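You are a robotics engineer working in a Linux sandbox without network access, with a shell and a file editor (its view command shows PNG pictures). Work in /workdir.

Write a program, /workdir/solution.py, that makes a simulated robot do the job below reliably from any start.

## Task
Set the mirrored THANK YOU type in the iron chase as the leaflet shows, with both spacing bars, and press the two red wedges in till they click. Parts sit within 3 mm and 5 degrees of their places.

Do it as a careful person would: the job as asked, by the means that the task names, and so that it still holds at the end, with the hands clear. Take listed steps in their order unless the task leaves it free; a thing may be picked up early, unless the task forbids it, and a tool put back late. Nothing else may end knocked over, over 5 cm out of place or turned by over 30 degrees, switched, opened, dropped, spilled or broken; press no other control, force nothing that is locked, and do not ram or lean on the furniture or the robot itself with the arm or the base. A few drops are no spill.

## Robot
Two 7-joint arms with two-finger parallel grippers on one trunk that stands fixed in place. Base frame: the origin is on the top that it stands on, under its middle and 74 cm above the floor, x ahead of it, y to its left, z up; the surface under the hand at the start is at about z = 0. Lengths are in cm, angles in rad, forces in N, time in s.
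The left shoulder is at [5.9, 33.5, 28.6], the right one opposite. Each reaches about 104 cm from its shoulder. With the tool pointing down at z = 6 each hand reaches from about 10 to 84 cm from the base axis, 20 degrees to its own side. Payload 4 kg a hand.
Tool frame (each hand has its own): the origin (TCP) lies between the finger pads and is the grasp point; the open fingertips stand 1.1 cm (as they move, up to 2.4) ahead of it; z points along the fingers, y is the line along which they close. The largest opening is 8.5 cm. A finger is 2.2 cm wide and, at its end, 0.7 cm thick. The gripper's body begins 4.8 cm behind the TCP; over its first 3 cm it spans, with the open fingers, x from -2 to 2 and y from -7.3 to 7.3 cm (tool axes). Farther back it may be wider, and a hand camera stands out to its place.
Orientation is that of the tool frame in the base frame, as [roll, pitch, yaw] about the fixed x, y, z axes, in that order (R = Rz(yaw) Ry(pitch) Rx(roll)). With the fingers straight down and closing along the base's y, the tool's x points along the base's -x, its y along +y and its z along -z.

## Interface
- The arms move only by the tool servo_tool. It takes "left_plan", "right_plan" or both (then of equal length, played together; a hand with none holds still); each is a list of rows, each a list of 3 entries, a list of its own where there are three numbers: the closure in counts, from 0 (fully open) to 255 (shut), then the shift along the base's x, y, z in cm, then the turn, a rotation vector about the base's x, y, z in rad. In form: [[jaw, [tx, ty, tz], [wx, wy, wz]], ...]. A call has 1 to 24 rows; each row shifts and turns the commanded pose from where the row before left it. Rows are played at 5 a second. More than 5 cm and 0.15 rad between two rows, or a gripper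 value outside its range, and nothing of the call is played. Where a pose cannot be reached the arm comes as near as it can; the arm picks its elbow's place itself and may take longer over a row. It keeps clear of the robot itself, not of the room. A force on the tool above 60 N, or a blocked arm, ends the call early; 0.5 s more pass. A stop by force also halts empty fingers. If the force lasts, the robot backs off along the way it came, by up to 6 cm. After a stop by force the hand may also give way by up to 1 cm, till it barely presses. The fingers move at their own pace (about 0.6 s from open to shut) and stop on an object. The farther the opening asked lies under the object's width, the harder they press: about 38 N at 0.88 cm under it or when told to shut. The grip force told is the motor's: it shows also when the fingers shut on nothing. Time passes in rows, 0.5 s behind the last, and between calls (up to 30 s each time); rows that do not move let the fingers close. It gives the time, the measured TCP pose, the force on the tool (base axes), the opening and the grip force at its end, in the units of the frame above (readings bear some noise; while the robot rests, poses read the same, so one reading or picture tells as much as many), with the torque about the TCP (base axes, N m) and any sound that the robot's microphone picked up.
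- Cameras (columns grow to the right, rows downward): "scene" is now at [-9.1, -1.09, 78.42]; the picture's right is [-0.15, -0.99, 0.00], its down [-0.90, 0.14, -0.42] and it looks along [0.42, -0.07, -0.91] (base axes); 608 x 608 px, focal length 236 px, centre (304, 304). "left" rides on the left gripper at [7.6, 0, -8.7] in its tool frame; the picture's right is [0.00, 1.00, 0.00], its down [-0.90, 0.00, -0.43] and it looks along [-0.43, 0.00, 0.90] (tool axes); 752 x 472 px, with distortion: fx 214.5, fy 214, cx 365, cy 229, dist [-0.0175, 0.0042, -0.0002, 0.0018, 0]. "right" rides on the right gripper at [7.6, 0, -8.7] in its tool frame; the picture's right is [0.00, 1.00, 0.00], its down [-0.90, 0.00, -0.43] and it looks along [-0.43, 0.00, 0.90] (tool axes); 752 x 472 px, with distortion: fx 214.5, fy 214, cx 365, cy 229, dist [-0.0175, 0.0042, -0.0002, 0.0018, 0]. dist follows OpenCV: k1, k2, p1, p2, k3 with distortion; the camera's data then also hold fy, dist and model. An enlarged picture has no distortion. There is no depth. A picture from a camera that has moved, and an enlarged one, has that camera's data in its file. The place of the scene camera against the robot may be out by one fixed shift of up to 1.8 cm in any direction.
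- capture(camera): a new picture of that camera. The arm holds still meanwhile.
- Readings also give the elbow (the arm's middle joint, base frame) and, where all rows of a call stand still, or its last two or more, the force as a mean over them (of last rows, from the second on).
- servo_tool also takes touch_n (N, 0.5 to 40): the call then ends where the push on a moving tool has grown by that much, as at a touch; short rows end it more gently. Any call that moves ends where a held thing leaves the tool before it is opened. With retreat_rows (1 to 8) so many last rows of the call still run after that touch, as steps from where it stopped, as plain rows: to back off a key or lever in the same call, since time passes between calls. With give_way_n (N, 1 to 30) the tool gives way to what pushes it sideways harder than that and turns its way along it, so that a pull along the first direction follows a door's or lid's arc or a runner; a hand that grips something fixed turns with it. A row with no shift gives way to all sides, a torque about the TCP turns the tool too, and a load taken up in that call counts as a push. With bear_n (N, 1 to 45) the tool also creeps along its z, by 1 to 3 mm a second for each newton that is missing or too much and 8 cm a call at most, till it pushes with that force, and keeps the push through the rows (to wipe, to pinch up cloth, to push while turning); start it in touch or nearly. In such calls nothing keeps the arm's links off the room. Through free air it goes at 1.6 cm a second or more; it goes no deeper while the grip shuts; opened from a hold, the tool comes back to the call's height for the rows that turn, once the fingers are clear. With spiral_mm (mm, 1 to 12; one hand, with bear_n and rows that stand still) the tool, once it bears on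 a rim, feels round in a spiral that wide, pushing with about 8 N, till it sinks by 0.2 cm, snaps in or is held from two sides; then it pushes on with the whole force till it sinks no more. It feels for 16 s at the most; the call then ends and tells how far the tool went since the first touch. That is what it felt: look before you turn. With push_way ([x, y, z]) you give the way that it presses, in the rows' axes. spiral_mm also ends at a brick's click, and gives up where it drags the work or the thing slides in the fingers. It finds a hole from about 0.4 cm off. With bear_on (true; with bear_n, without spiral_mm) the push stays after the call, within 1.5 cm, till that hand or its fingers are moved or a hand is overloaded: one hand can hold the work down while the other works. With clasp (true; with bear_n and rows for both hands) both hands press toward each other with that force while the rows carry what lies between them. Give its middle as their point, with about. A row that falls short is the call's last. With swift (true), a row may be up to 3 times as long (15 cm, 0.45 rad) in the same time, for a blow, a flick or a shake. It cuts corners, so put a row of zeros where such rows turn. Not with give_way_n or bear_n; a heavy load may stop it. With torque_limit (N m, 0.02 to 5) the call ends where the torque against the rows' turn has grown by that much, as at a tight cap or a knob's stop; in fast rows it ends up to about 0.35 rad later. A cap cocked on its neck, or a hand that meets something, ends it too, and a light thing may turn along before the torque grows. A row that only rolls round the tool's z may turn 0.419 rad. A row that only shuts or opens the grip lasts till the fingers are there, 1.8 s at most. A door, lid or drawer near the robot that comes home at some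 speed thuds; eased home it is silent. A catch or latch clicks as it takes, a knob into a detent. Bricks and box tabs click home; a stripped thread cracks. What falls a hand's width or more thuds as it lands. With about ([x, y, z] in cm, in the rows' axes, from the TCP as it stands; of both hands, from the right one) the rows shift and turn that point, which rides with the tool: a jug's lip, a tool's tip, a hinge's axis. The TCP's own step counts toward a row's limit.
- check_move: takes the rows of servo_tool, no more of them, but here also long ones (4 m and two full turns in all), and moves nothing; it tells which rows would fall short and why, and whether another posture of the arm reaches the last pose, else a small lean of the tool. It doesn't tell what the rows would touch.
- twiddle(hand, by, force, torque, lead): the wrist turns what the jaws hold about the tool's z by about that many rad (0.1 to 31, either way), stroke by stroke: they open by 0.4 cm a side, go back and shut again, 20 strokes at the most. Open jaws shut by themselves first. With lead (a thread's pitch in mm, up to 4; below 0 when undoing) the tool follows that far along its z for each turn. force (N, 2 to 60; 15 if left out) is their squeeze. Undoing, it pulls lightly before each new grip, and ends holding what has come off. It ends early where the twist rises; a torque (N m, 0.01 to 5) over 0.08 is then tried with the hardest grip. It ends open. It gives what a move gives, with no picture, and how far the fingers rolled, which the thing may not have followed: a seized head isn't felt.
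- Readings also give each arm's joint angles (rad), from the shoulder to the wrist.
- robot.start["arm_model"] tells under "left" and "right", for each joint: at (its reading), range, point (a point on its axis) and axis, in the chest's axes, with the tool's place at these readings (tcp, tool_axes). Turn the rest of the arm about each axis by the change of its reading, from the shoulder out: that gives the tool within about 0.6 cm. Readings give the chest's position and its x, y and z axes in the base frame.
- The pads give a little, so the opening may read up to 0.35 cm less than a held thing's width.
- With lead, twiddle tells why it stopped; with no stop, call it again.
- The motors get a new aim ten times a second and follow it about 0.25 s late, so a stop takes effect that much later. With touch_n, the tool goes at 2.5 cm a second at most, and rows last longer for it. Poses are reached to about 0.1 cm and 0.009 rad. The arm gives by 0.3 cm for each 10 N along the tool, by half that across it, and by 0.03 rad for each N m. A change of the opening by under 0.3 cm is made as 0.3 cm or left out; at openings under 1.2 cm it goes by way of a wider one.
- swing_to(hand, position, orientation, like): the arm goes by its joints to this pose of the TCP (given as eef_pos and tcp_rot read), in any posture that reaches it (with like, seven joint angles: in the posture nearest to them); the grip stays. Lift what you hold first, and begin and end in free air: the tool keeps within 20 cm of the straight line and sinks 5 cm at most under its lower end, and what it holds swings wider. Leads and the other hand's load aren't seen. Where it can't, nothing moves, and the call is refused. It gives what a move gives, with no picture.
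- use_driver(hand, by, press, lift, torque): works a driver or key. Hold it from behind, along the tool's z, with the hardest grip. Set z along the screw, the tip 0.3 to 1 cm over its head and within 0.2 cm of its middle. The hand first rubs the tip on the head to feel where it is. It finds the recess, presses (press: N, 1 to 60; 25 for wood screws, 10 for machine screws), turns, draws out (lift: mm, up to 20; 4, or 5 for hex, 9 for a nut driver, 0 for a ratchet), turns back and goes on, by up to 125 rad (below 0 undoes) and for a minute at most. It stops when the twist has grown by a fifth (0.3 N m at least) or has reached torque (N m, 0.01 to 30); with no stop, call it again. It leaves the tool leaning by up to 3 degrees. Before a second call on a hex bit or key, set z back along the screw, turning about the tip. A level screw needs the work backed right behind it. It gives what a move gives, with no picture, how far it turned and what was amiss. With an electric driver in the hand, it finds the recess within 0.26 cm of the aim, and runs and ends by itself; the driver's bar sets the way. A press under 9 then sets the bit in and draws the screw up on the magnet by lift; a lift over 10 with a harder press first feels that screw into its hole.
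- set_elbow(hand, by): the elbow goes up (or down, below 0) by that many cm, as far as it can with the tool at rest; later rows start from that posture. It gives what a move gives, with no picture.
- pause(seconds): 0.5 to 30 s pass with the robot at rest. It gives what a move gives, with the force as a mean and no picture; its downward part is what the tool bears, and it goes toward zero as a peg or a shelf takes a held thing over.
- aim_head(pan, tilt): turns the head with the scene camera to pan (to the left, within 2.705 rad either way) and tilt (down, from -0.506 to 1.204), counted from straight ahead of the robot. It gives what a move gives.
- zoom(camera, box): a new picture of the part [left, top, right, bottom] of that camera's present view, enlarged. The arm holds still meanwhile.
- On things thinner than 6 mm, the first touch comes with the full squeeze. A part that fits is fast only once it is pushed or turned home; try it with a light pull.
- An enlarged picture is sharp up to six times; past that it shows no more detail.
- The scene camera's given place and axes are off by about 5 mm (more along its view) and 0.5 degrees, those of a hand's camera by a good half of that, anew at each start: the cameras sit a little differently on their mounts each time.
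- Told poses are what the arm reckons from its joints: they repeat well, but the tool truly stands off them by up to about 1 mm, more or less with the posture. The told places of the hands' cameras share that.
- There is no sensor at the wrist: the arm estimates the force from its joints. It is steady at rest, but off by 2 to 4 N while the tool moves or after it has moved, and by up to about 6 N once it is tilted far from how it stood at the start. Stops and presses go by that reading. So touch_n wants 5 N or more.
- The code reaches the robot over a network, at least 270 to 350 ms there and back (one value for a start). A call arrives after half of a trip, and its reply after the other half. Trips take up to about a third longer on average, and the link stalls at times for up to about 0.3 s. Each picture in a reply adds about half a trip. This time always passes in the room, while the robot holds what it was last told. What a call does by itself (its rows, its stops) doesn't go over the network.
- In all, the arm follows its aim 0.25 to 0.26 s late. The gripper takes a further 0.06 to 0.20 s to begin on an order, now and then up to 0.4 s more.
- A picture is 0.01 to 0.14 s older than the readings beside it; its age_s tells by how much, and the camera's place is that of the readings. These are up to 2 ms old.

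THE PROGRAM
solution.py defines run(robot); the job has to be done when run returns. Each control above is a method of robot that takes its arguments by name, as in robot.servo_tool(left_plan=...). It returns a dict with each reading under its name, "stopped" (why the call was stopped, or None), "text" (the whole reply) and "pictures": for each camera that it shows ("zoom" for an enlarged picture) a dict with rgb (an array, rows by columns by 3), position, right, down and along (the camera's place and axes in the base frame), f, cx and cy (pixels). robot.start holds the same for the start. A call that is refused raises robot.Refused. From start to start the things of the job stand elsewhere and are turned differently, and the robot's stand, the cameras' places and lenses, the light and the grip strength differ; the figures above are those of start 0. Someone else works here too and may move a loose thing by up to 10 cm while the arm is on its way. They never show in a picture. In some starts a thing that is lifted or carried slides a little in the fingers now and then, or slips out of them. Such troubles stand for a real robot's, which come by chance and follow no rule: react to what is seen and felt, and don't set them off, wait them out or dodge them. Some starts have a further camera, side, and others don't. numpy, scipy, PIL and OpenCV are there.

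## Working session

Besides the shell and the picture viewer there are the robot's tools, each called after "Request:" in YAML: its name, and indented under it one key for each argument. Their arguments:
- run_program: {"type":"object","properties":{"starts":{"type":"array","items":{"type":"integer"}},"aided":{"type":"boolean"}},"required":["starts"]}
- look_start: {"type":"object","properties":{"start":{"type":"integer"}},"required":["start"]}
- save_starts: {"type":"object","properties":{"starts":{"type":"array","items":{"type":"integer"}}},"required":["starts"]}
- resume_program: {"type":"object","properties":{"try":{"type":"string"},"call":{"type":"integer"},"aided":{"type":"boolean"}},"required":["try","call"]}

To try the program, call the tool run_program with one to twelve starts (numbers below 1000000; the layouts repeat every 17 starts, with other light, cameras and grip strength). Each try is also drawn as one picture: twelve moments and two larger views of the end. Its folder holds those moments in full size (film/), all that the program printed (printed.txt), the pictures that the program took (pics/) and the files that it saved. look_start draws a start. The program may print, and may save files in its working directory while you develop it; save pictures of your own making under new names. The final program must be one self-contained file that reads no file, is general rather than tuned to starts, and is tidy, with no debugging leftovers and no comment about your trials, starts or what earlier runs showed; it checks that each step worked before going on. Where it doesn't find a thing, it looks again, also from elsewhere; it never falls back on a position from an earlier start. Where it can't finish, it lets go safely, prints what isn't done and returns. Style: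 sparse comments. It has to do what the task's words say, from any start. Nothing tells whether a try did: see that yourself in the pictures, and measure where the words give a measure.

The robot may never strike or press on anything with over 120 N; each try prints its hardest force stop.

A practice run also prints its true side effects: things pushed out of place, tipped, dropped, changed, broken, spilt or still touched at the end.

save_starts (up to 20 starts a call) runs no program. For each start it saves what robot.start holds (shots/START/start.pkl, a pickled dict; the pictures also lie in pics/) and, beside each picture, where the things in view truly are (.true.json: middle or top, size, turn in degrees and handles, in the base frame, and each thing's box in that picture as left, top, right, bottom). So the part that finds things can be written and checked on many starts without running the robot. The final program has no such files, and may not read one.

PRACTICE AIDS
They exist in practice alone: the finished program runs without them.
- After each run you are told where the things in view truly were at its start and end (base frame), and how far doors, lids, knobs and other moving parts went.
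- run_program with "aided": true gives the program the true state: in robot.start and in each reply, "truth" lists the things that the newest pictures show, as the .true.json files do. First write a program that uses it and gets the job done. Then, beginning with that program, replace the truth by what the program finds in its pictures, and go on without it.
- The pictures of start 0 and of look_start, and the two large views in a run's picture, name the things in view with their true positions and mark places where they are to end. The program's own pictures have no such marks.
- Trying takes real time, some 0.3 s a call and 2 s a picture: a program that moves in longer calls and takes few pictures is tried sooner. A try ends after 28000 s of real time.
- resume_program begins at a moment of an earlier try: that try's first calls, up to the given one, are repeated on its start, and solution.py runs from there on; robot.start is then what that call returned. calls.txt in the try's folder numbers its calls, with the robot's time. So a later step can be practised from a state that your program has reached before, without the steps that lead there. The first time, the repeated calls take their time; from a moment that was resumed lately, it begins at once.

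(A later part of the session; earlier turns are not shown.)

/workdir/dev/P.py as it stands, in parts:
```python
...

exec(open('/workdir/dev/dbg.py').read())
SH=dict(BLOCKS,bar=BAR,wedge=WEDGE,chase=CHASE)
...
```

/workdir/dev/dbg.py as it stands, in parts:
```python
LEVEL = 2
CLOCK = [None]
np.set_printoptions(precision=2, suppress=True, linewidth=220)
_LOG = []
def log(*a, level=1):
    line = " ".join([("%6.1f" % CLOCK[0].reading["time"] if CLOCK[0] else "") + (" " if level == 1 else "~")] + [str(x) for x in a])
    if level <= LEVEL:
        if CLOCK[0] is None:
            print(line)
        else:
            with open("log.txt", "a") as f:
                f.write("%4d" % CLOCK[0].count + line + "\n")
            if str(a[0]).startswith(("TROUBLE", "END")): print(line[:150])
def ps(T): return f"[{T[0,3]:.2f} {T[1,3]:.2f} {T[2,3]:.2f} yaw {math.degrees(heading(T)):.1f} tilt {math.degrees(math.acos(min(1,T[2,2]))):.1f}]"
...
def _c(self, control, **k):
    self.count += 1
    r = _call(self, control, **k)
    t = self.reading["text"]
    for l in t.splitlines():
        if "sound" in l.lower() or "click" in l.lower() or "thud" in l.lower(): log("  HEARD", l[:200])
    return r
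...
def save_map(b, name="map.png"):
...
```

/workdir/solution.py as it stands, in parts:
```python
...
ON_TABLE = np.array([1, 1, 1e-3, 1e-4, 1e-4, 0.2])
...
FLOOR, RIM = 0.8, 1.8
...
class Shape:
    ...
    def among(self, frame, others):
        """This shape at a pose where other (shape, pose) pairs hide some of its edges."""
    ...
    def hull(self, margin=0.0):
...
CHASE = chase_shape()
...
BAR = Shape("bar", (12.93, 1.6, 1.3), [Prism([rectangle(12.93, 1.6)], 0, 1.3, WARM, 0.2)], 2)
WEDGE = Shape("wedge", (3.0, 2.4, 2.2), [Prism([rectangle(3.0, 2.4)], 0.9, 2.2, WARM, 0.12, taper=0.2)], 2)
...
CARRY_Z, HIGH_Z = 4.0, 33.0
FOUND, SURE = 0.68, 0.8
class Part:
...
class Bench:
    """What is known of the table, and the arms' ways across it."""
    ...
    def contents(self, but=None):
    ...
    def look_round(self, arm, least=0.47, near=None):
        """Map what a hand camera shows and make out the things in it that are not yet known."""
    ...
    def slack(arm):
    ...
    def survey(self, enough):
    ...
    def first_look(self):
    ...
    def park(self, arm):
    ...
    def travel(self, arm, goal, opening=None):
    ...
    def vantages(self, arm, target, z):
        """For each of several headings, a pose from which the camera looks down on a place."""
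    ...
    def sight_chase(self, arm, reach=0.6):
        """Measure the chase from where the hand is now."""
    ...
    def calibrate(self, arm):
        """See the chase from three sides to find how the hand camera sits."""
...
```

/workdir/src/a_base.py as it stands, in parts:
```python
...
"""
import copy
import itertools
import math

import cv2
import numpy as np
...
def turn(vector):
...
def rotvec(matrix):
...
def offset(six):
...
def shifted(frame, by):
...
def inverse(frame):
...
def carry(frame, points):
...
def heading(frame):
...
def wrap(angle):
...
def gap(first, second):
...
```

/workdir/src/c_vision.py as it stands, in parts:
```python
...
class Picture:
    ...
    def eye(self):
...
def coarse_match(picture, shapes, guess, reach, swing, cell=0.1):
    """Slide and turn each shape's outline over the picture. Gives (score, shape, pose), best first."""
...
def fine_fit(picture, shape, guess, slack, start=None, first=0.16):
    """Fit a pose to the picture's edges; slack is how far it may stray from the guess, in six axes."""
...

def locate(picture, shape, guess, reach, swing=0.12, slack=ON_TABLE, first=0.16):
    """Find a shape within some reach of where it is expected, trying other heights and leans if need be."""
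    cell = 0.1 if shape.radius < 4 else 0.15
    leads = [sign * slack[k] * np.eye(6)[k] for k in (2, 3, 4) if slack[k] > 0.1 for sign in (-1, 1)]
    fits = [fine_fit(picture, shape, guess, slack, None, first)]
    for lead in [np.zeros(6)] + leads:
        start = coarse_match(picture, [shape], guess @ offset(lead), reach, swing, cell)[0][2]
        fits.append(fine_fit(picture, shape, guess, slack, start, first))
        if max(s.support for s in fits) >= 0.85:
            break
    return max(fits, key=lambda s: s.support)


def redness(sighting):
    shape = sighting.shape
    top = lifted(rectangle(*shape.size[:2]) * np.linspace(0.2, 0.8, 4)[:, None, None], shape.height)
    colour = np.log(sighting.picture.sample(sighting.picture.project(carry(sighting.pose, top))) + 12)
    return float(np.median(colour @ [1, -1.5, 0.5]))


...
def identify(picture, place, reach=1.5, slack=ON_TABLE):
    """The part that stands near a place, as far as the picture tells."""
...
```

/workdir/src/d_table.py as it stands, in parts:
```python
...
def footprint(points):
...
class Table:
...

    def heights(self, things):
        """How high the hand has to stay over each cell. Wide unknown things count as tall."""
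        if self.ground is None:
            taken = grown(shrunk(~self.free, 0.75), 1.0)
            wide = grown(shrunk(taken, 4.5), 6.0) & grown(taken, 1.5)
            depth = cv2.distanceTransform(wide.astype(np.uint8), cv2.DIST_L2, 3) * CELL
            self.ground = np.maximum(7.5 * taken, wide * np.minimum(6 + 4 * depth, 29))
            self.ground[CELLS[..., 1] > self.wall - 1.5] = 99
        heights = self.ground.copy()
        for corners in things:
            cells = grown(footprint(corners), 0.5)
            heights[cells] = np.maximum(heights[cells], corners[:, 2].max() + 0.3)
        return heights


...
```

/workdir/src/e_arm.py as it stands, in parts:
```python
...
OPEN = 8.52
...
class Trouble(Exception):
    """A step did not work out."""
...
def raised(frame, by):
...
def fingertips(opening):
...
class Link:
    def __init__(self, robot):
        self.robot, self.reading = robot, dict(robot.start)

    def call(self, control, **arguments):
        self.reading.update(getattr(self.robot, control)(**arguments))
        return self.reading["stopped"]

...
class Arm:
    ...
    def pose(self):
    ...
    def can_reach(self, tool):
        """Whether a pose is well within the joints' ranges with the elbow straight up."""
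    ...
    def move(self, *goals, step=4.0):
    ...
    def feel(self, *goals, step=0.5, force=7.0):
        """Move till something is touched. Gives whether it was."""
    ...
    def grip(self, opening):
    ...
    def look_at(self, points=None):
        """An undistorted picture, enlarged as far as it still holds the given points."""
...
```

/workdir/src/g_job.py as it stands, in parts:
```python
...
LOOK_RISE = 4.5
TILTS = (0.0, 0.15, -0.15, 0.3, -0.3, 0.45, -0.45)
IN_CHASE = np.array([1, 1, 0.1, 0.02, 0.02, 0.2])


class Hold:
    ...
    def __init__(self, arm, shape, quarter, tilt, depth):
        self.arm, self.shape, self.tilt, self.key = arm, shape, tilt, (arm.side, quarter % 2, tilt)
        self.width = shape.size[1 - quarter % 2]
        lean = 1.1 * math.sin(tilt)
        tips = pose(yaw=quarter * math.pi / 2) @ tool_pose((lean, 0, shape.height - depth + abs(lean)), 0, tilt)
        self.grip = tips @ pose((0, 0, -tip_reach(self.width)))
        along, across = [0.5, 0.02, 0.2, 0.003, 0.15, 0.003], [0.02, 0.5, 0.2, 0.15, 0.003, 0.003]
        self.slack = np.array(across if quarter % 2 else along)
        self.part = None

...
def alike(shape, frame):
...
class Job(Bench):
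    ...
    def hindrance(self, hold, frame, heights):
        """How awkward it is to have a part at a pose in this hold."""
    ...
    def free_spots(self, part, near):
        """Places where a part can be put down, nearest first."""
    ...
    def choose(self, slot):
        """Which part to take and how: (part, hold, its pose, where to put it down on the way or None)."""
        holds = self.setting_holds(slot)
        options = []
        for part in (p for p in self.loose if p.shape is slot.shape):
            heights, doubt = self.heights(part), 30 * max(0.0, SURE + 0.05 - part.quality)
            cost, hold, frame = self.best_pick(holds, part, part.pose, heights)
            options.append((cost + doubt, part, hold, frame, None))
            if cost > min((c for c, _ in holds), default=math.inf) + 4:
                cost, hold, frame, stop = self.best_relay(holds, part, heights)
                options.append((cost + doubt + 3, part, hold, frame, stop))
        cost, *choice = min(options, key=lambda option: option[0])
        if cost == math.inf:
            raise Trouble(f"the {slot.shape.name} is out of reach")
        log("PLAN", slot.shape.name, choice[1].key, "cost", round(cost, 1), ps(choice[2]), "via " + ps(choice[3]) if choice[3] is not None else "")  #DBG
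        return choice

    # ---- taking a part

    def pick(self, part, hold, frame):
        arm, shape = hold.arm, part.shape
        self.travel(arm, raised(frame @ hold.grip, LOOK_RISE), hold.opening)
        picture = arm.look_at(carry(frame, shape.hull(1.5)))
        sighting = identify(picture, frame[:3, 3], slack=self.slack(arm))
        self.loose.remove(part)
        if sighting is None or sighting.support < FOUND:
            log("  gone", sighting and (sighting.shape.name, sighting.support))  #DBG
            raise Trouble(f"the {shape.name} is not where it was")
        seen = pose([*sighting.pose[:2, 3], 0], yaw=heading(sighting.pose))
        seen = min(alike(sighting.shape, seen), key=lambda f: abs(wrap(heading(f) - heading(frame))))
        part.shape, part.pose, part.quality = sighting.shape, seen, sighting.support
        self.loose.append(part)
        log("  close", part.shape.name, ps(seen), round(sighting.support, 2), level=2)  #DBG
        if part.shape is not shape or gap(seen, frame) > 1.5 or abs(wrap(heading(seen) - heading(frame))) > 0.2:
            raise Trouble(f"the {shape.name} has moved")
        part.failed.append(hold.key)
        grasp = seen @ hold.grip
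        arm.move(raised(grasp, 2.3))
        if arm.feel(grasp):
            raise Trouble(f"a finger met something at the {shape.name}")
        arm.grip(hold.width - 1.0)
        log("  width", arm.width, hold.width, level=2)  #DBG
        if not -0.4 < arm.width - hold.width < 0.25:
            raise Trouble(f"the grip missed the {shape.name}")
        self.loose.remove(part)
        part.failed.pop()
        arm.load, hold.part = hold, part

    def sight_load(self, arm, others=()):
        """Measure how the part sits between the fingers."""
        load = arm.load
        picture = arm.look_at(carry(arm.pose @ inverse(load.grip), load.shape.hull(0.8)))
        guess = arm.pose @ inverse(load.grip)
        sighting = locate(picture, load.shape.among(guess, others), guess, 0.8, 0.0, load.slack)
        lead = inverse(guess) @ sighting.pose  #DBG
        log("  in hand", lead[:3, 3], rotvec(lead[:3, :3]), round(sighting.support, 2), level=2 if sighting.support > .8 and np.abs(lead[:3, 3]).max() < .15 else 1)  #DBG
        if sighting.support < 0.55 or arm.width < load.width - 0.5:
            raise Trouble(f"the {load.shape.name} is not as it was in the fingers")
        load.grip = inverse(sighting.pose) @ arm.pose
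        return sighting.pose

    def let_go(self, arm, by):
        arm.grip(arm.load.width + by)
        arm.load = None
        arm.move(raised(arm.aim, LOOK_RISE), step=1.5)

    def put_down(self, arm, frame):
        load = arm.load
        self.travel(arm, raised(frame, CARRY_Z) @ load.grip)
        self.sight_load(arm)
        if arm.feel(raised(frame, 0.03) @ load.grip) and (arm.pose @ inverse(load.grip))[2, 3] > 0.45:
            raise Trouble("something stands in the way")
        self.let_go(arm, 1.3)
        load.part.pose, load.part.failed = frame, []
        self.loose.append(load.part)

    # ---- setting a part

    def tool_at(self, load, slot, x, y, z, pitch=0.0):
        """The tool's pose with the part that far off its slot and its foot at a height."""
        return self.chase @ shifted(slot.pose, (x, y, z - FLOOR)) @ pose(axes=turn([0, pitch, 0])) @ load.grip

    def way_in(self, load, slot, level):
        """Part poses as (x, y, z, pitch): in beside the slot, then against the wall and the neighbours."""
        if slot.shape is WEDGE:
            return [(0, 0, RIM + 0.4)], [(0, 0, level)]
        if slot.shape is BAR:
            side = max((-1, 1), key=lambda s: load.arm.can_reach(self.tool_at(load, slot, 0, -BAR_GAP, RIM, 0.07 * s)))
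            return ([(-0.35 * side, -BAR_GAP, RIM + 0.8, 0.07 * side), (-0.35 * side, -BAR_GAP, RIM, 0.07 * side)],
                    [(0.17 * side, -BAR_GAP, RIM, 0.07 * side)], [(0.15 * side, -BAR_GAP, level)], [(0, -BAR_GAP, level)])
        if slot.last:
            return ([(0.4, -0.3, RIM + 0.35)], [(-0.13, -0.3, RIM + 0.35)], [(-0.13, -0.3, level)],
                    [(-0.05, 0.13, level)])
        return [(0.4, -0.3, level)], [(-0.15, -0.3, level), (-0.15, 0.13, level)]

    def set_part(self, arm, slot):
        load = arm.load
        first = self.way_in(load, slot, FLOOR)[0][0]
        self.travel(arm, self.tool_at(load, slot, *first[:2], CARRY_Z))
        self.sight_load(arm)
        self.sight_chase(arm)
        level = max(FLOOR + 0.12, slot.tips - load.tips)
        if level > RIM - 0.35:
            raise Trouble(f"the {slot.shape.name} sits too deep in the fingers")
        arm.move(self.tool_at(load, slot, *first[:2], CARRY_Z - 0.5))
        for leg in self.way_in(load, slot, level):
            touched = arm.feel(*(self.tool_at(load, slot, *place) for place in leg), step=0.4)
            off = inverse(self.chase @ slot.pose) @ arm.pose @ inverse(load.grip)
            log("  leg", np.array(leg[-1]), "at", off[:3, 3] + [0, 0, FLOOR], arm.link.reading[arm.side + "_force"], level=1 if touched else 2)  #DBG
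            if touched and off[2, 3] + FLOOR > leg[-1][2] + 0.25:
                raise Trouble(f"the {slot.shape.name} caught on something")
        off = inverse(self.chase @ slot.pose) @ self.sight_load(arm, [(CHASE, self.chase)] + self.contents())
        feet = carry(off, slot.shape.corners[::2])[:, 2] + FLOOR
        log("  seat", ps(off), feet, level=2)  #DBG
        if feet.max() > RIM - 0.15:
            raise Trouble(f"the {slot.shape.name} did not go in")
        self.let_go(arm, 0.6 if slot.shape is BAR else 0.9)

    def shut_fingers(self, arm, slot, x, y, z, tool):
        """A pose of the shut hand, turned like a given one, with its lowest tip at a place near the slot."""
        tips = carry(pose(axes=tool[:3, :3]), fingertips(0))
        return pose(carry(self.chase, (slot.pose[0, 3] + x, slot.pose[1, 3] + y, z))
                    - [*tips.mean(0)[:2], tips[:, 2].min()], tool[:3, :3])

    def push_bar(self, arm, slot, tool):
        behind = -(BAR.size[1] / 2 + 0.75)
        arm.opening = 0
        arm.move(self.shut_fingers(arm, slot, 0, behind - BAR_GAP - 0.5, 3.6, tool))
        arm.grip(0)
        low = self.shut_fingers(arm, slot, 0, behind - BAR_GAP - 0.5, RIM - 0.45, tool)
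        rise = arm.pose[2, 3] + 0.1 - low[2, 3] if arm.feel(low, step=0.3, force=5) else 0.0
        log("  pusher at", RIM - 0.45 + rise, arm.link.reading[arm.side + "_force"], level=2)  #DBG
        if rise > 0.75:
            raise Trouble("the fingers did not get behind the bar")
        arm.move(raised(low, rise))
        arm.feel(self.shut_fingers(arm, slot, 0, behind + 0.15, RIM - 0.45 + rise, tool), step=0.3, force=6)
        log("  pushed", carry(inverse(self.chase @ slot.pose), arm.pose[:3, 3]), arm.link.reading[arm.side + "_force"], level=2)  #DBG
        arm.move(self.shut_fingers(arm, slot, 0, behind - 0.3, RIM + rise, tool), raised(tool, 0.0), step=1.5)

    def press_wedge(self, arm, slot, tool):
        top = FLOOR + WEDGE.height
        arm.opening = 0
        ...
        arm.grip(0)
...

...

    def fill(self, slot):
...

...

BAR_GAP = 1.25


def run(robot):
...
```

View /workdir/t.png

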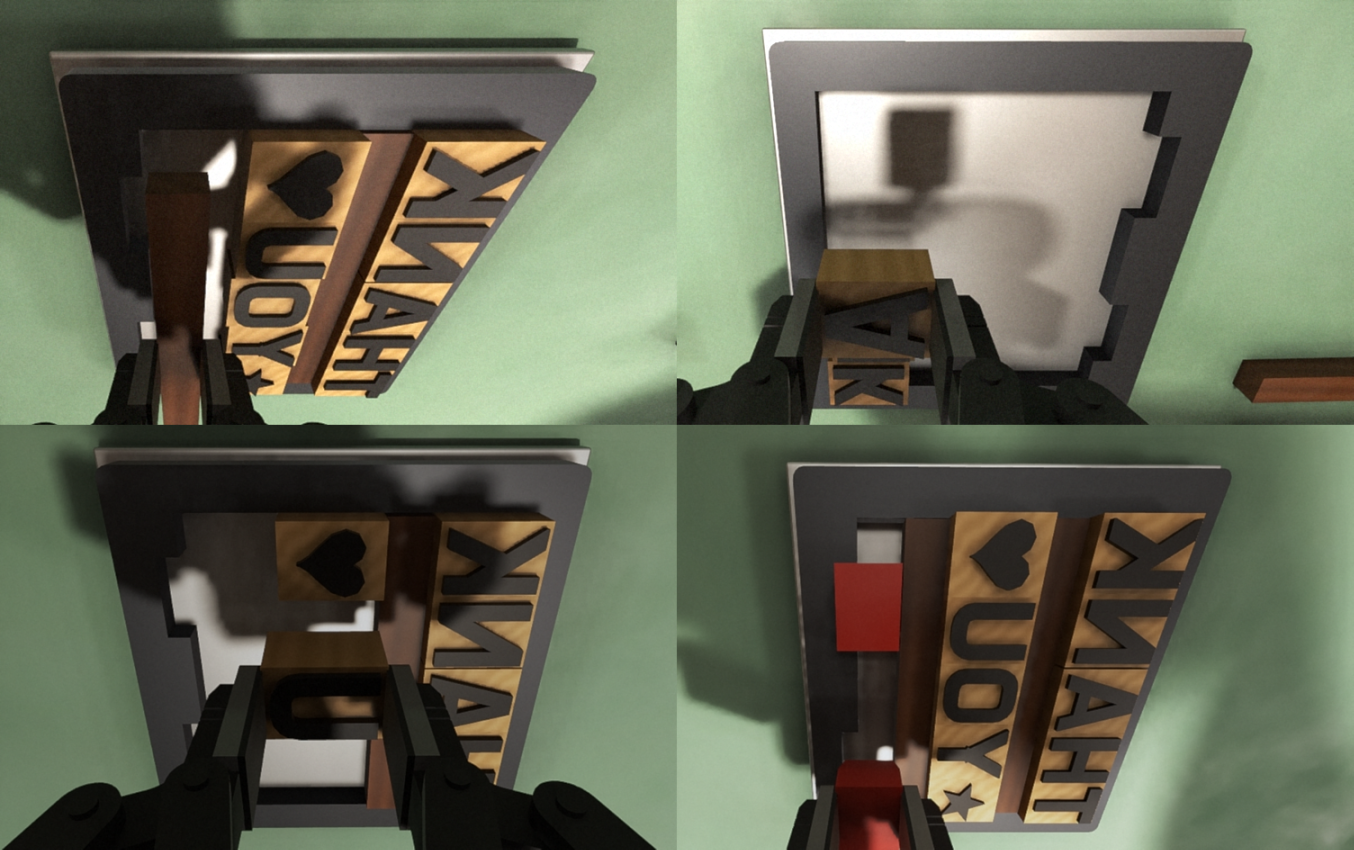

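```bash
cd /workdir; python - <<'EOF'
p='src/c_vision.py'; s=open(p).read()
old=s[s.index("def locate("):s.index("def redness(")]
new='''def locate(picture, shape, guess, reach, swing=0.12, slack=ON_TABLE, first=0.16):
    """Find a shape within some reach of where it is expected, trying other heights and leans if need be."""
    cell = 0.1 if shape.radius < 4 else 0.15
    leads = [sign * slack[k] * np.eye(6)[k] for k in (2, 3, 4) if slack[k] > 0.1 for sign in (-1, 1)]
    best = fine_fit(picture, shape, guess, slack, None, 0.1)
    for lead in [np.zeros(6)] + leads:
        if best.support >= 0.85:
            break
        start = coarse_match(picture, [shape], guess @ offset(lead), reach, swing, cell)[0][2]
        fit = fine_fit(picture, shape, guess, slack, start, first)
        if fit.support > best.support + 0.06:
            best = fit
    return best


'''
s=s.replace(old,new); open(p,'w').write(s)

p='src/e_arm.py'; s=open(p).read()
s=s.replace('''        self.robot, self.reading = robot, dict(robot.start)

    def call(self, control, **arguments):
        self.reading.update(getattr(self.robot, control)(**arguments))
''','''        self.robot, self.reading, self.clicks = robot, dict(robot.start), 0

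    def call(self, control, **arguments):
        self.reading.update(getattr(self.robot, control)(**arguments))
        self.clicks += bool(re.search(r"heard:.*(snap|click)", self.reading["text"]))
''')
open(p,'w').write(s)
p='src/a_base.py'; s=open(p).read()
s=s.replace("import math\n","import math\nimport re\n"); open(p,'w').write(s)
p='dev/dbg.py'; s=open(p).read()
s=s.replace('''if "sound" in l.lower() or "click" in l.lower() or "thud" in l.lower(): log("  HEARD", l[:200])''','''if l.startswith("heard"): log("  HEARD", l[:200])
    if BENCH and BENCH[0].table.free.any() and self.reading["left_elbow"][1] + 8 > BENCH[0].table.wall: log("  ELBOW", self.reading["left_elbow"], "wall", BENCH[0].table.wall)''')
s=s.replace("CLOCK = [None]","CLOCK = [None]\nBENCH = []")
s+='''
_bi = Bench.__init__
def _nb(self, robot):
    _bi(self, robot); BENCH.append(self)
Bench.__init__ = _nb
'''
s=s.replace('''startswith(("TROUBLE", "END")): print(line[:150])''','''startswith(("END",)): print(line[:150])''')
open(p,'w').write(s)

p='src/g_job.py'; s=open(p).read()
head=s[:s.index("    # ---- taking a part")]
head=head.replace('''IN_CHASE = np.array([1, 1, 0.1, 0.02, 0.02, 0.2])
''','''BAR_GAP = 1.25
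IN_CHASE = np.array([1, 1, 0.01, 0.002, 0.002, 0.2])
''')
head=head.replace('''        along, across = [0.5, 0.02, 0.2, 0.003, 0.15, 0.003], [0.02, 0.5, 0.2, 0.15, 0.003, 0.003]
        self.slack = np.array(across if quarter % 2 else along)
''','''        order = [1, 0, 2, 4, 3, 5] if quarter % 2 else slice(None)
        self.firm = np.array([0.5, 0.02, 0.002, 0.001, 0.001, 0.003])[order]
        self.slid = np.array([0.5, 0.02, 0.3, 0.001, 0.2, 0.003])[order]
''')
head=head.replace("if cost > min((c for c, _ in holds), default=math.inf) + 4:","if cost > min((c for c, _ in holds), default=math.inf) + 4 and frame_on_table(part.pose):".replace("frame_on_table(part.pose)","part.pose[2, 3] < 0.1"))
tail='''    # ---- taking a part

    def pick(self, part, hold, frame):
        arm, shape = hold.arm, part.shape
        self.travel(arm, raised(frame @ hold.grip, LOOK_RISE), hold.opening)
        picture = arm.look_at(carry(frame, shape.hull(1.5)))
        sighting = identify(picture, frame[:3, 3], slack=self.slack(arm))
        if sighting is None or sighting.support < FOUND:
            log("  gone", sighting and (sighting.shape.name, sighting.support))  #DBG
            self.loose.remove(part)
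            raise Trouble(f"the {shape.name} is not where it was")
        seen = pose([*sighting.pose[:2, 3], frame[2, 3]], yaw=heading(sighting.pose))
        seen = min(alike(sighting.shape, seen), key=lambda f: abs(wrap(heading(f) - heading(frame))))
        part.shape, part.pose, part.quality = sighting.shape, seen, sighting.support
        log("  close", part.shape.name, ps(seen), round(sighting.support, 2), level=2)  #DBG
        if part.shape is not shape or gap(seen, frame) > 1.5 or abs(wrap(heading(seen) - heading(frame))) > 0.2:
            raise Trouble(f"the {shape.name} has moved")
        part.failed.append(hold.key)
        grasp = seen @ hold.grip
        arm.move(raised(grasp, 2.3))
        if arm.feel(grasp) and arm.pose[2, 3] > grasp[2, 3] + 0.15:
            raise Trouble(f"a finger met something at the {shape.name}")
        arm.grip(hold.width - 1.0)
        log("  width", arm.width, hold.width, "dz", round(arm.pose[2, 3] - grasp[2, 3], 2), level=2)  #DBG
        if not -0.4 < arm.width - hold.width < 0.25:
            raise Trouble(f"the grip missed the {shape.name}")
        self.loose.remove(part)
        part.failed.pop()
        arm.load, hold.part = hold, part
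        hold.grip = raised(hold.grip, arm.pose[2, 3] - grasp[2, 3])

    def sight_load(self, arm, others=()):
        """Measure how the part sits between the fingers. Gives its pose."""
        load = arm.load
        if arm.width < load.width - 0.5:
            raise Trouble(f"the {load.shape.name} has slipped out")
        guess = arm.pose @ inverse(load.grip)
        picture, shape = arm.look_at(carry(guess, load.shape.hull(0.8))), load.shape.among(guess, others)
        firm, slid = (locate(picture, shape, guess, 0.8, 0.0, slack) for slack in (load.firm, load.slid))
        lead = inverse(guess) @ slid.pose
        lead0 = inverse(guess) @ firm.pose  #DBG
        log("  in hand", lead0[:3, 3], round(firm.support, 2), "free", lead[:3, 3], rotvec(lead[:3, :3]), round(slid.support, 2), level=2 if firm.support > .8 and np.abs(lead[:3, 3]).max() < .15 else 1)  #DBG
        moved = abs(lead[2, 3]) > 0.3 or np.linalg.norm(rotvec(lead[:3, :3])) * load.shape.radius > 0.12
        sighting = slid if slid.support > firm.support + (-0.05 if moved else 0.15) else firm
        if sighting.support < 0.5:
            raise Trouble(f"the {load.shape.name} is not as it was in the fingers")
        load.grip = inverse(sighting.pose) @ arm.pose
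        return sighting.pose

    def let_go(self, arm, by):
        arm.grip(arm.load.width + by)
        arm.load = None
        arm.move(raised(arm.aim, LOOK_RISE), step=1.5)

    def put_down(self, arm, frame):
        load = arm.load
        self.travel(arm, raised(frame, CARRY_Z) @ load.grip)
        with contextlib.suppress(Trouble):
            self.sight_load(arm)
        arm.feel(raised(frame, 0.03) @ load.grip)
        if (arm.pose @ inverse(load.grip))[2, 3] > 0.9:
            self.table.mark_taken(footprint(carry(frame, load.shape.hull(1.0))))
            raise Trouble("something stands in the way")
        self.let_go(arm, 1.3)
        load.part.pose, load.part.failed = frame, []
        self.loose.append(load.part)

    def put_aside(self, arm):
        load, heights = arm.load, self.heights()
        here = arm.pose @ inverse(load.grip)
        frames = [pose(place, yaw=heading(here) + k * math.pi / 4)
                  for place in self.free_spots(load.part, here[:3, 3]) for k in range(8)]
        if not frames:
            raise Trouble("there is no room to put a part down")
        self.put_down(arm, min(frames, key=lambda f: self.hindrance(load, f, heights) + 0.1 * gap(f, here)))

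    # ---- setting a part

    def tool_at(self, load, slot, x, y, z, pitch=0.0):
        """The tool's pose with the part that far off its slot and its foot at a height."""
        return self.chase @ shifted(slot.pose, (x, y, z - FLOOR)) @ pose(axes=turn([0, pitch, 0])) @ load.grip

    def way_in(self, load, slot, level):
        """Legs of part poses (x, y, z, pitch): down beside the slot, then against the wall and the neighbours."""
        if slot.shape is WEDGE:
            return [(0, 0, RIM + 0.4)], [(0, 0, level)]
        if slot.shape is BAR:
            side = max((-1, 1), key=lambda s: load.arm.can_reach(self.tool_at(load, slot, 0, -BAR_GAP, RIM, 0.07 * s)))
            return ([(-0.35 * side, -BAR_GAP, RIM + 0.8, 0.07 * side), (-0.35 * side, -BAR_GAP, RIM, 0.07 * side)],
                    [(0.17 * side, -BAR_GAP, RIM, 0.07 * side)], [(0.15 * side, -BAR_GAP, level)], [(0, -BAR_GAP, level)])
        if slot.last:
            return ([(0.4, -0.3, RIM + 0.35)], [(-0.13, -0.3, RIM + 0.35)], [(-0.13, -0.3, level)],
                    [(-0.05, 0.13, level)])
        return [(0.4, -0.3, level)], [(-0.15, -0.3, level), (-0.15, 0.13, level)]

    def insert(self, arm, slot):
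        """Bring the held part into the chase. Gives whether it is in."""
        load = arm.load
        first = self.way_in(load, slot, FLOOR)[0][0]
        self.travel(arm, self.tool_at(load, slot, *first[:2], CARRY_Z))
        self.sight_load(arm)
        self.sight_chase(arm)
        level = max(FLOOR + 0.12, slot.tips - load.tips)
        hover = self.tool_at(load, slot, *first[:2], CARRY_Z - 0.5)
        if level > RIM - 0.35 or np.linalg.norm(rotvec(hover[:3, :3] @ arm.aim[:3, :3].T)) > 0.3:
            raise Trouble(f"the {slot.shape.name} has slid too far in the fingers")
        arm.move(hover)
        for leg in self.way_in(load, slot, level):
            touched = arm.feel(*(self.tool_at(load, slot, *place) for place in leg), step=0.4)
            height = (arm.pose @ inverse(load.grip))[2, 3]
            off = inverse(self.chase @ slot.pose) @ arm.pose @ inverse(load.grip)  #DBG
            log("  leg", np.array(leg[-1]), "at", off[:3, 3] + [0, 0, FLOOR], arm.link.reading[arm.side + "_force"], level=1 if touched else 2)  #DBG
            if touched and height > max(leg[-1][2] + 0.25, FLOOR + 0.55):
                log("TROUBLE caught")  #DBG
                return False
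        feet = carry(self.sight_load(arm, [(CHASE, self.chase)] + self.contents()), slot.shape.corners[::2])
        log("  seat", ps(inverse(self.chase @ slot.pose) @ arm.pose @ inverse(load.grip)), feet[:, 2], level=2)  #DBG
        return feet[:, 2].max() < RIM - 0.15

    def shut_fingers(self, slot, x, y, z, tool):
        """A pose of the shut hand, turned like a given one, with its lowest tip at a place near the slot."""
        tips = carry(pose(axes=tool[:3, :3]), fingertips(0))
        return pose(carry(self.chase, (slot.pose[0, 3] + x, slot.pose[1, 3] + y, z))
                    - [*tips.mean(0)[:2], tips[:, 2].min()], tool[:3, :3])

    def push_bar(self, arm, slot, tool):
        """Slide the bar home with the shut fingers, which may have to ride just over the rim."""
        behind, height = -(BAR.size[1] / 2 + 0.75), RIM - 0.5
        arm.opening = 0
        arm.move(self.shut_fingers(slot, 0, behind - BAR_GAP - 0.5, 3.6, tool))
        arm.grip(0)
        low = self.shut_fingers(slot, 0, behind - BAR_GAP - 0.5, height, tool)
        arm.feel(low, step=0.3)
        rise = arm.pose[2, 3] + 0.1 - low[2, 3]
        log("  pusher at", height + rise, arm.link.reading[arm.side + "_force"], level=2)  #DBG
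        if height + rise < FLOOR + BAR.height - 0.05:
            arm.move(raised(low, rise))
            arm.feel(self.shut_fingers(slot, 0, behind + 0.15, height + rise, tool), step=0.3)
            log("  pushed", carry(inverse(self.chase @ slot.pose), arm.pose[:3, 3]), arm.link.reading[arm.side + "_force"], level=2)  #DBG
            arm.move(raised(shifted(arm.aim, -0.45 * self.chase[:3, 1]), 0.5))
        arm.move(raised(arm.aim, 2.0), tool, step=1.5)

    def press_wedge(self, arm, slot, tool, force):
        """Press with the shut fingers. Gives how far the wedge's top still stands proud."""
        top = FLOOR + WEDGE.height
        arm.opening = 0
        arm.move(self.shut_fingers(slot, 0, 0, top + 1.5, tool))
        arm.grip(0)
        arm.feel(self.shut_fingers(slot, 0, 0, top - 2.0, tool), step=0.2, force=force)
        proud = carry(arm.pose, fingertips(0))[:, 2].min() - top
        log("  pressed", round(proud, 2), arm.link.reading[arm.side + "_force"])  #DBG
        arm.move(tool, step=1.5)
        return proud

    def sight_slot(self, arm, slot, picture=None):
        frame = self.chase @ slot.pose
        picture = picture or arm.look_at(carry(frame, slot.shape.hull(1.5)))
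        shape = slot.shape.among(frame, [(CHASE, self.chase)] + self.contents(slot))
        sighting = locate(picture, shape, frame, 1.4, 0.2, IN_CHASE)
        log("  SET", slot.shape.name, ps(inverse(frame) @ sighting.pose), round(sighting.support, 2))  #DBG
        return sighting

    def sits_home(self, slot, sighting):
        off = inverse(self.chase @ slot.pose) @ sighting.pose
        return sighting.support >= 0.6 and np.abs(carry(off, slot.shape.corners) - slot.shape.corners).max() < 0.25

    def inspect(self, arm, slot):
        """See where the part of a slot stands, from the side as well if it does not seem to be home."""
        sightings = [self.sight_slot(arm, slot)]
        for _, view in self.vantages(arm, (self.chase @ slot.pose)[:3, 3], 10.0)[:3]:
            if self.sits_home(slot, sightings[-1]):
                return sightings[-1]
            if sum(s.support >= SURE for s in sightings) < 2:
                self.travel(arm, view, OPEN)
                sightings.append(self.sight_slot(arm, slot))
        return max(sightings, key=lambda s: (self.sits_home(slot, s), s.support))

    def finish_part(self, arm, slot, clicks):
        """Push a released part home where it needs that, and check it."""
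        tool = arm.aim
        for force in (30, 40, 40):
            if slot.shape is BAR:
                self.travel(arm, tool)
                self.push_bar(arm, slot, tool)
            if slot.shape is WEDGE:
                self.travel(arm, tool)
                self.press_wedge(arm, slot, tool, force)
            arm.grip(max(arm.opening, 5.0))
            sighting = self.inspect(arm, slot)
            slot.done = self.sits_home(slot, sighting) and (slot.shape is not WEDGE or self.link.clicks > clicks)
            if slot.done or slot.shape not in (BAR, WEDGE) or sighting.support < 0.6:
                break
        if not slot.done:
            if sighting.support >= FOUND:
                self.loose.append(Part(slot.shape, sighting.pose, sighting.support))
            raise Trouble(f"the {slot.shape.name} is not in its place")

    def fill(self, slot):
        if not any(p.shape is slot.shape for p in self.loose):
            self.search(slot.shape)
        part, hold, frame, stop = self.choose(slot)
        arm, clicks = hold.arm, self.link.clicks
        if stop is None and not arm.calibrated:
            self.calibrate(arm)
        self.pick(part, hold, frame)
        if stop is not None:
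            return self.put_down(arm, stop)
        if not any(self.insert(arm, slot) for _ in range(3)):
            raise Trouble(f"the {slot.shape.name} does not go in")
        self.let_go(arm, 0.6 if slot.shape is BAR else 0.9)
        self.finish_part(arm, slot, clicks)

    # ---- when a step fails

    def search(self, shape):
        self.survey(lambda count: any(p.shape is shape for p in self.loose))
        if not any(p.shape is shape for p in self.loose):
            raise Trouble(f"the {shape.name} was not found")

    def recover(self):
        """Get the working hand empty and clear, and look at what lies under it."""
        arm = self.right if self.parked is self.left else self.left
        if arm.load and arm.width < arm.load.width - 0.5:
            arm.load = None
        if arm.load:
            return self.put_aside(arm)
        place = arm.aim[:3, 3] * [1, 1, 0]
        arm.grip(max(arm.opening, arm.width + 0.8))
        arm.move(raised(arm.aim, max(0.5, 9 - arm.aim[2, 3])), step=1.5)
        for _, view in self.vantages(arm, place, 20.0)[:1]:
            self.travel(arm, view, OPEN)
        self.look_round(arm, 0.3, place)

    def work_on(self, slot):
        for _ in range(8):
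            try:
                self.fill(slot)
            except Trouble as trouble:
                log("TROUBLE", trouble)  #DBG
                self.reason = str(trouble)
                for _ in range(3):
                    try:
                        self.recover()
                        break
                    except Trouble as trouble:
                        log("TROUBLE in recovery", trouble)  #DBG
            if slot.done:
                return
        raise Trouble(self.reason)

    def check_all(self):
        arm = self.right if self.parked is self.left else self.left
        self.travel(arm, self.vantages(arm, self.chase[:3, 3], 10.0)[0][1], OPEN)
        picture = self.sight_chase(arm).picture
        return [slot for slot in self.slots if not self.sits_home(slot, self.sight_slot(arm, slot, picture))]


def run(robot):
    job = Job(robot)
    try:
        job.first_look()
        save_map(job)  #DBG
        for slot in job.slots:
            job.work_on(slot)
        log("END off:", [s.shape.name for s in job.check_all()])
    except Trouble as trouble:
        log("END", trouble)
    job.park(job.left)
    job.park(job.right)
'''
open(p,'w').write(head+tail)
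p='src/a_base.py'; s=open(p).read()
s=s.replace("import copy\n","import contextlib\nimport copy\n"); open(p,'w').write(s)
p='src/d_table.py'; s=open(p).read()
s=s.replace('''    def heights(self, things):''','''    def mark_taken(self, mask):
        self.free, self.ground = self.free & ~mask, None

    def heights(self, things):''')
open(p,'w').write(s)
EOF
cat > dev/lg.sh <<'EOF'
#!/bin/bash
# lg.sh rundir : main log lines
grep -v -E "^ *[0-9]+ +[0-9.]+~" $1/log.txt | grep -v -E "found|  view|  chase None" | cut -c1-${2:-170}
EOF
chmod +x dev/lg.sh; cat src/*.py dev/dbg.py > solution.py; python -c "import solution"
```

```text
(no output)
```

Request:
run_program:
  starts: [1,2,3,4]

```text
start 1: the program ran to its end; ended at 970 s after 636 calls; force stops 0; side effects: none; picture: runs/012_start1/film.png
truly, at the start (base frame, cm): iron chase middle [31.5, -2.8, 0.9], turned -92.0 degrees; letter t block middle [15.2, -24.8, 1.2], turned -26.0 degrees; letter h block middle [14.0, 7.9, 1.2], turned -7.0 degrees; letter a block middle [41.5, -16.8, 1.2], turned -57.0 degrees; letter n block middle [31.9, 9.3, 1.2], turned 88.0 degrees; letter k block middle [39.7, 24.8, 1.2], turned -18.0 degrees; star block middle [30.4, 26.7, 1.2], turned -89.0 degrees; letter y block middle [39.0, -23.8, 1.2], turned 179.0 degrees; letter o block middle [40.6, 15.7, 1.2], turned 81.0 degrees; letter u block middle [28.2, -16.2, 1.2], turned -85.0 degrees; heart block middle [13.5, -5.4, 1.2], turned 18.0 degrees; spacing bar middle [29.5, 17.0, 0.7], turned -149.0 degrees; spacing bar middle [47.5, -4.6, 0.7], turned 57.0 degrees; red wedge middle [32.3, -28.6, 1.1], turned -26.0 degrees; red wedge middle [46.5, -25.4, 1.1], turned 19.0 degrees; stamp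 handle middle [48.0, -39.0, 3.8], turned 90.0 degrees
truly, at the end (base frame, cm): iron chase middle [31.5, -2.8, 0.9], turned -92.0 degrees; letter t block middle [35.9, -8.3, 2.0], turned -92.0 degrees; letter h block middle [36.0, -5.8, 2.0], turned -92.0 degrees; letter a block middle [36.1, -3.1, 2.0], turned -92.0 degrees; letter n block middle [36.2, -0.3, 2.0], turned 88.0 degrees; letter k block middle [36.3, 2.3, 2.0], turned -92.0 degrees; star block middle [30.9, -7.9, 2.0], turned -92.0 degrees; letter y block middle [31.0, -5.3, 2.0], turned -92.0 degrees; letter o block middle [31.1, -2.6, 2.0], turned 88.0 degrees; letter u block middle [31.2, 0.0, 2.0], turned -92.0 degrees; heart block middle [31.3, 2.5, 2.0], turned -92.0 degrees; spacing bar middle [33.6, -2.8, 1.5], turned 88.0 degrees; spacing bar middle [28.6, -2.6, 1.5], turned 88.0 degrees; red wedge middle [18.8, 3.4, 1.1], turned -85.0 degrees; red wedge middle [26.6, 1.0, 2.0], turned 86.0 degrees; green stamp block middle [26.0, -51.3, 1.5], turned 90.0 degrees
 963.1  END the wedge does not go in

start 2: the program ran to its end; ended at 689 s after 441 calls; force stops 0; side effects: none; picture: runs/012_start2/film.png
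truly, at the start (base frame, cm): iron chase middle [33.1, 53.3, 0.9], turned -92.0 degrees; letter t block middle [37.5, 36.0, 1.2], turned 174.0 degrees; letter h block middle [6.3, 78.6, 1.2], turned 12.0 degrees; letter a block middle [34.1, 67.3, 1.2], turned 113.0 degrees; letter n block middle [30.1, 73.5, 1.2], turned 133.0 degrees; letter k block middle [40.9, 70.5, 1.2], turned 84.0 degrees; star block middle [23.7, 74.0, 1.2], turned 175.0 degrees; letter y block middle [19.1, 35.0, 1.2], turned 1.0 degrees; letter o block middle [39.5, 75.7, 1.2], turned -104.0 degrees; letter u block middle [43.7, 37.7, 1.2], turned 150.0 degrees; heart block middle [14.5, 48.5, 1.2], turned 142.0 degrees; spacing bar middle [28.5, 83.7, 0.7], turned -18.0 degrees; spacing bar middle [46.7, 58.9, 0.7], turned -115.0 degrees; red wedge middle [45.4, 26.8, 1.1], turned -153.0 degrees; red wedge middle [29.7, 35.8, 1.1], turned 0.0 degrees; stamp handle middle [42.0, 10.0, 3.8], turned 90.0 degrees
truly, at the end (base frame, cm): iron chase middle [33.1, 53.3, 0.9], turned -92.0 degrees; letter t block middle [37.5, 47.8, 2.0], turned -92.0 degrees; letter h block middle [37.6, 50.3, 2.0], turned 88.0 degrees; letter a block middle [37.7, 53.0, 2.0], turned -92.0 degrees; letter n block middle [37.8, 55.8, 2.0], turned 88.0 degrees; letter k block middle [37.9, 58.4, 2.0], turned -92.0 degrees; star block middle [19.0, 60.0, 1.2], turned -92.0 degrees; letter y block middle [32.6, 50.8, 2.0], turned -92.0 degrees; letter o block middle [32.7, 53.5, 2.0], turned -92.0 degrees; letter u block middle [32.8, 56.0, 2.0], turned -92.0 degrees; heart block middle [32.9, 58.5, 2.0], turned -92.0 degrees; spacing bar middle [35.2, 53.1, 1.5], turned 88.0 degrees; spacing bar middle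 [46.7, 58.9, 0.7], turned -115.0 degrees; red wedge middle [45.4, 26.8, 1.1], turned -153.0 degrees; red wedge middle [29.7, 35.8, 1.1], turned 0.0 degrees; pencil box middle [19.0, -52.0, 1.0], turned -2.0 degrees
 682.8  END the chase is not where it was

start 3: the program ran to its end; ended at 1335 s after 893 calls; force stops 0; side effects: none; picture: runs/012_start3/film.png
truly, at the start (base frame, cm): iron chase middle [31.1, 56.4, 0.9], turned -90.0 degrees; letter t block middle [34.2, 28.3, 1.2], turned 113.0 degrees; letter h block middle [36.7, 43.7, 1.2], turned -14.0 degrees; letter a block middle [41.2, 33.9, 1.2], turned 166.0 degrees; letter n block middle [39.9, 74.3, 1.2], turned -46.0 degrees; letter k block middle [31.4, 81.3, 1.2], turned 159.0 degrees; star block middle [16.1, 71.9, 1.2], turned -9.0 degrees; letter y block middle [16.4, 54.4, 1.2], turned -102.0 degrees; letter o block middle [38.5, 84.0, 1.2], turned 48.0 degrees; letter u block middle [16.3, 64.0, 1.2], turned -54.0 degrees; heart block middle [26.8, 75.0, 1.2], turned -74.0 degrees; spacing bar middle [52.7, 82.5, 0.7], turned -12.0 degrees; spacing bar middle [43.7, 50.0, 0.7], turned -93.0 degrees; red wedge middle [43.7, 63.8, 1.1], turned 77.0 degrees; red wedge middle [24.8, 37.5, 1.1], turned -163.0 degrees; stamp handle middle [42.0, 10.0, 3.8], turned 90.0 degrees
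truly, at the end (base frame, cm): iron chase middle [31.1, 56.4, 0.9], turned -90.0 degrees; letter t block middle [35.7, 51.0, 2.0], turned -90.0 degrees; letter h block middle [35.7, 53.6, 2.0], turned 90.0 degrees; letter a block middle [35.7, 56.3, 2.0], turned -90.0 degrees; letter n block middle [35.7, 59.1, 2.0], turned -90.0 degrees; letter k block middle [35.7, 61.6, 2.0], turned -90.0 degrees; star block middle [30.7, 51.2, 2.0], turned -90.0 degrees; letter y block middle [30.7, 53.8, 2.0], turned -90.0 degrees; letter o block middle [30.6, 56.5, 2.0], turned 89.0 degrees; letter u block middle [30.7, 59.1, 2.0], turned -90.0 degrees; heart block middle [30.7, 61.6, 2.0], turned -90.0 degrees; spacing bar middle [28.1, 56.4, 1.5], turned -91.0 degrees; spacing bar middle [33.2, 56.4, 1.5], turned -90.0 degrees; red wedge middle [26.1, 59.9, 1.9], turned 90.0 degrees; red wedge middle [17.0, 51.7, 1.1], turned -91.0 degrees; pencil box middle [19.0, -52.0, 1.0], turned -2.0 degrees
1329.0  END the wedge does not go in

start 4: the program crashed; ended at 597 s after 422 calls; force stops 0; side effects: none; picture: runs/012_start4/film.png
truly, at the start (base frame, cm): iron chase middle [33.2, -4.5, 0.9], turned -90.0 degrees; letter t block middle [31.6, 9.8, 1.2], turned -120.0 degrees; letter h block middle [28.9, 28.7, 1.2], turned -170.0 degrees; letter a block middle [11.7, -20.6, 1.2], turned 134.0 degrees; letter n block middle [47.8, -12.3, 1.2], turned -162.0 degrees; letter k block middle [20.1, 17.8, 1.2], turned -1.0 degrees; star block middle [22.0, 8.6, 1.2], turned 136.0 degrees; letter y block middle [42.8, -21.8, 1.2], turned -42.0 degrees; letter o block middle [44.0, 9.7, 1.2], turned 33.0 degrees; letter u block middle [16.1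, -5.9, 1.2], turned 133.0 degrees; heart block middle [15.2, -11.5, 1.2], turned 71.0 degrees; spacing bar middle [12.2, 4.8, 0.7], turned -91.0 degrees; spacing bar middle [43.3, 17.2, 0.7], turned 158.0 degrees; red wedge middle [48.3, 1.4, 1.1], turned 61.0 degrees; red wedge middle [31.5, -19.2, 1.1], turned -172.0 degrees; leaflet middle [63.4, -4.5, 13.3], turned -90.0 degrees
truly, at the end (base frame, cm): iron chase middle [33.2, -4.5, 0.9], turned -90.0 degrees; letter t block middle [37.8, -9.7, 2.0], turned -90.0 degrees; letter h block middle [37.8, -7.2, 2.0], turned -90.0 degrees; letter a block middle [37.8, -4.5, 2.0], turned -90.0 degrees; letter n block middle [37.8, -1.8, 2.0], turned -90.0 degrees; letter k block middle [37.8, 0.8, 2.0], turned -90.0 degrees; star block middle [26.2, 15.9, 1.2], turned 138.0 degrees; letter y block middle [42.8, -21.8, 1.2], turned -42.0 degrees; letter o block middle [43.0, 10.0, 1.2], turned 32.0 degrees; letter u block middle [32.8, -1.8, 2.0], turned -90.0 degrees; heart block middle [32.8, 0.7, 2.0], turned -90.0 degrees; spacing bar middle [12.2, 4.8, 0.7], turned -91.0 degrees; spacing bar middle [35.3, -4.5, 1.5], turned 90.0 degrees; red wedge middle [48.3, 1.4, 1.1], turned 61.0 degrees; red wedge middle [31.5, -19.2, 1.1], turned -172.0 degrees; leaflet middle [63.4, -4.5, 13.3], turned -90.0 degrees
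 594.9  END there is no clear way
Traceback (most recent call last):
  File "solution.py", line 1430, in run
    job.park(job.left)
    ~~~~~~~~^^^^^^^^^^
  File "solution.py", line 957, in park
    self.go(arm, tool_pose(arm.polar(30, bearing, 44), bearing))
    ~~~~~~~^^^^^^^^^^^^^^^^^^^^^^^^^^^^^^^^^^^^^^^^^^^^^^^^^^^^^
  File "solution.py", line 996, in go
    return arm.follow(poses)
           ~~~~~~~~~~^^^^^^^
  File "solution.py", line 781, in follow
    raise Trouble(stopped or "the arm fell short")
<run_path>.Trouble: stopped in row 5 (left hand): the arm was blocked (upper arm on something outside); the commanded pose is now the measured one
```

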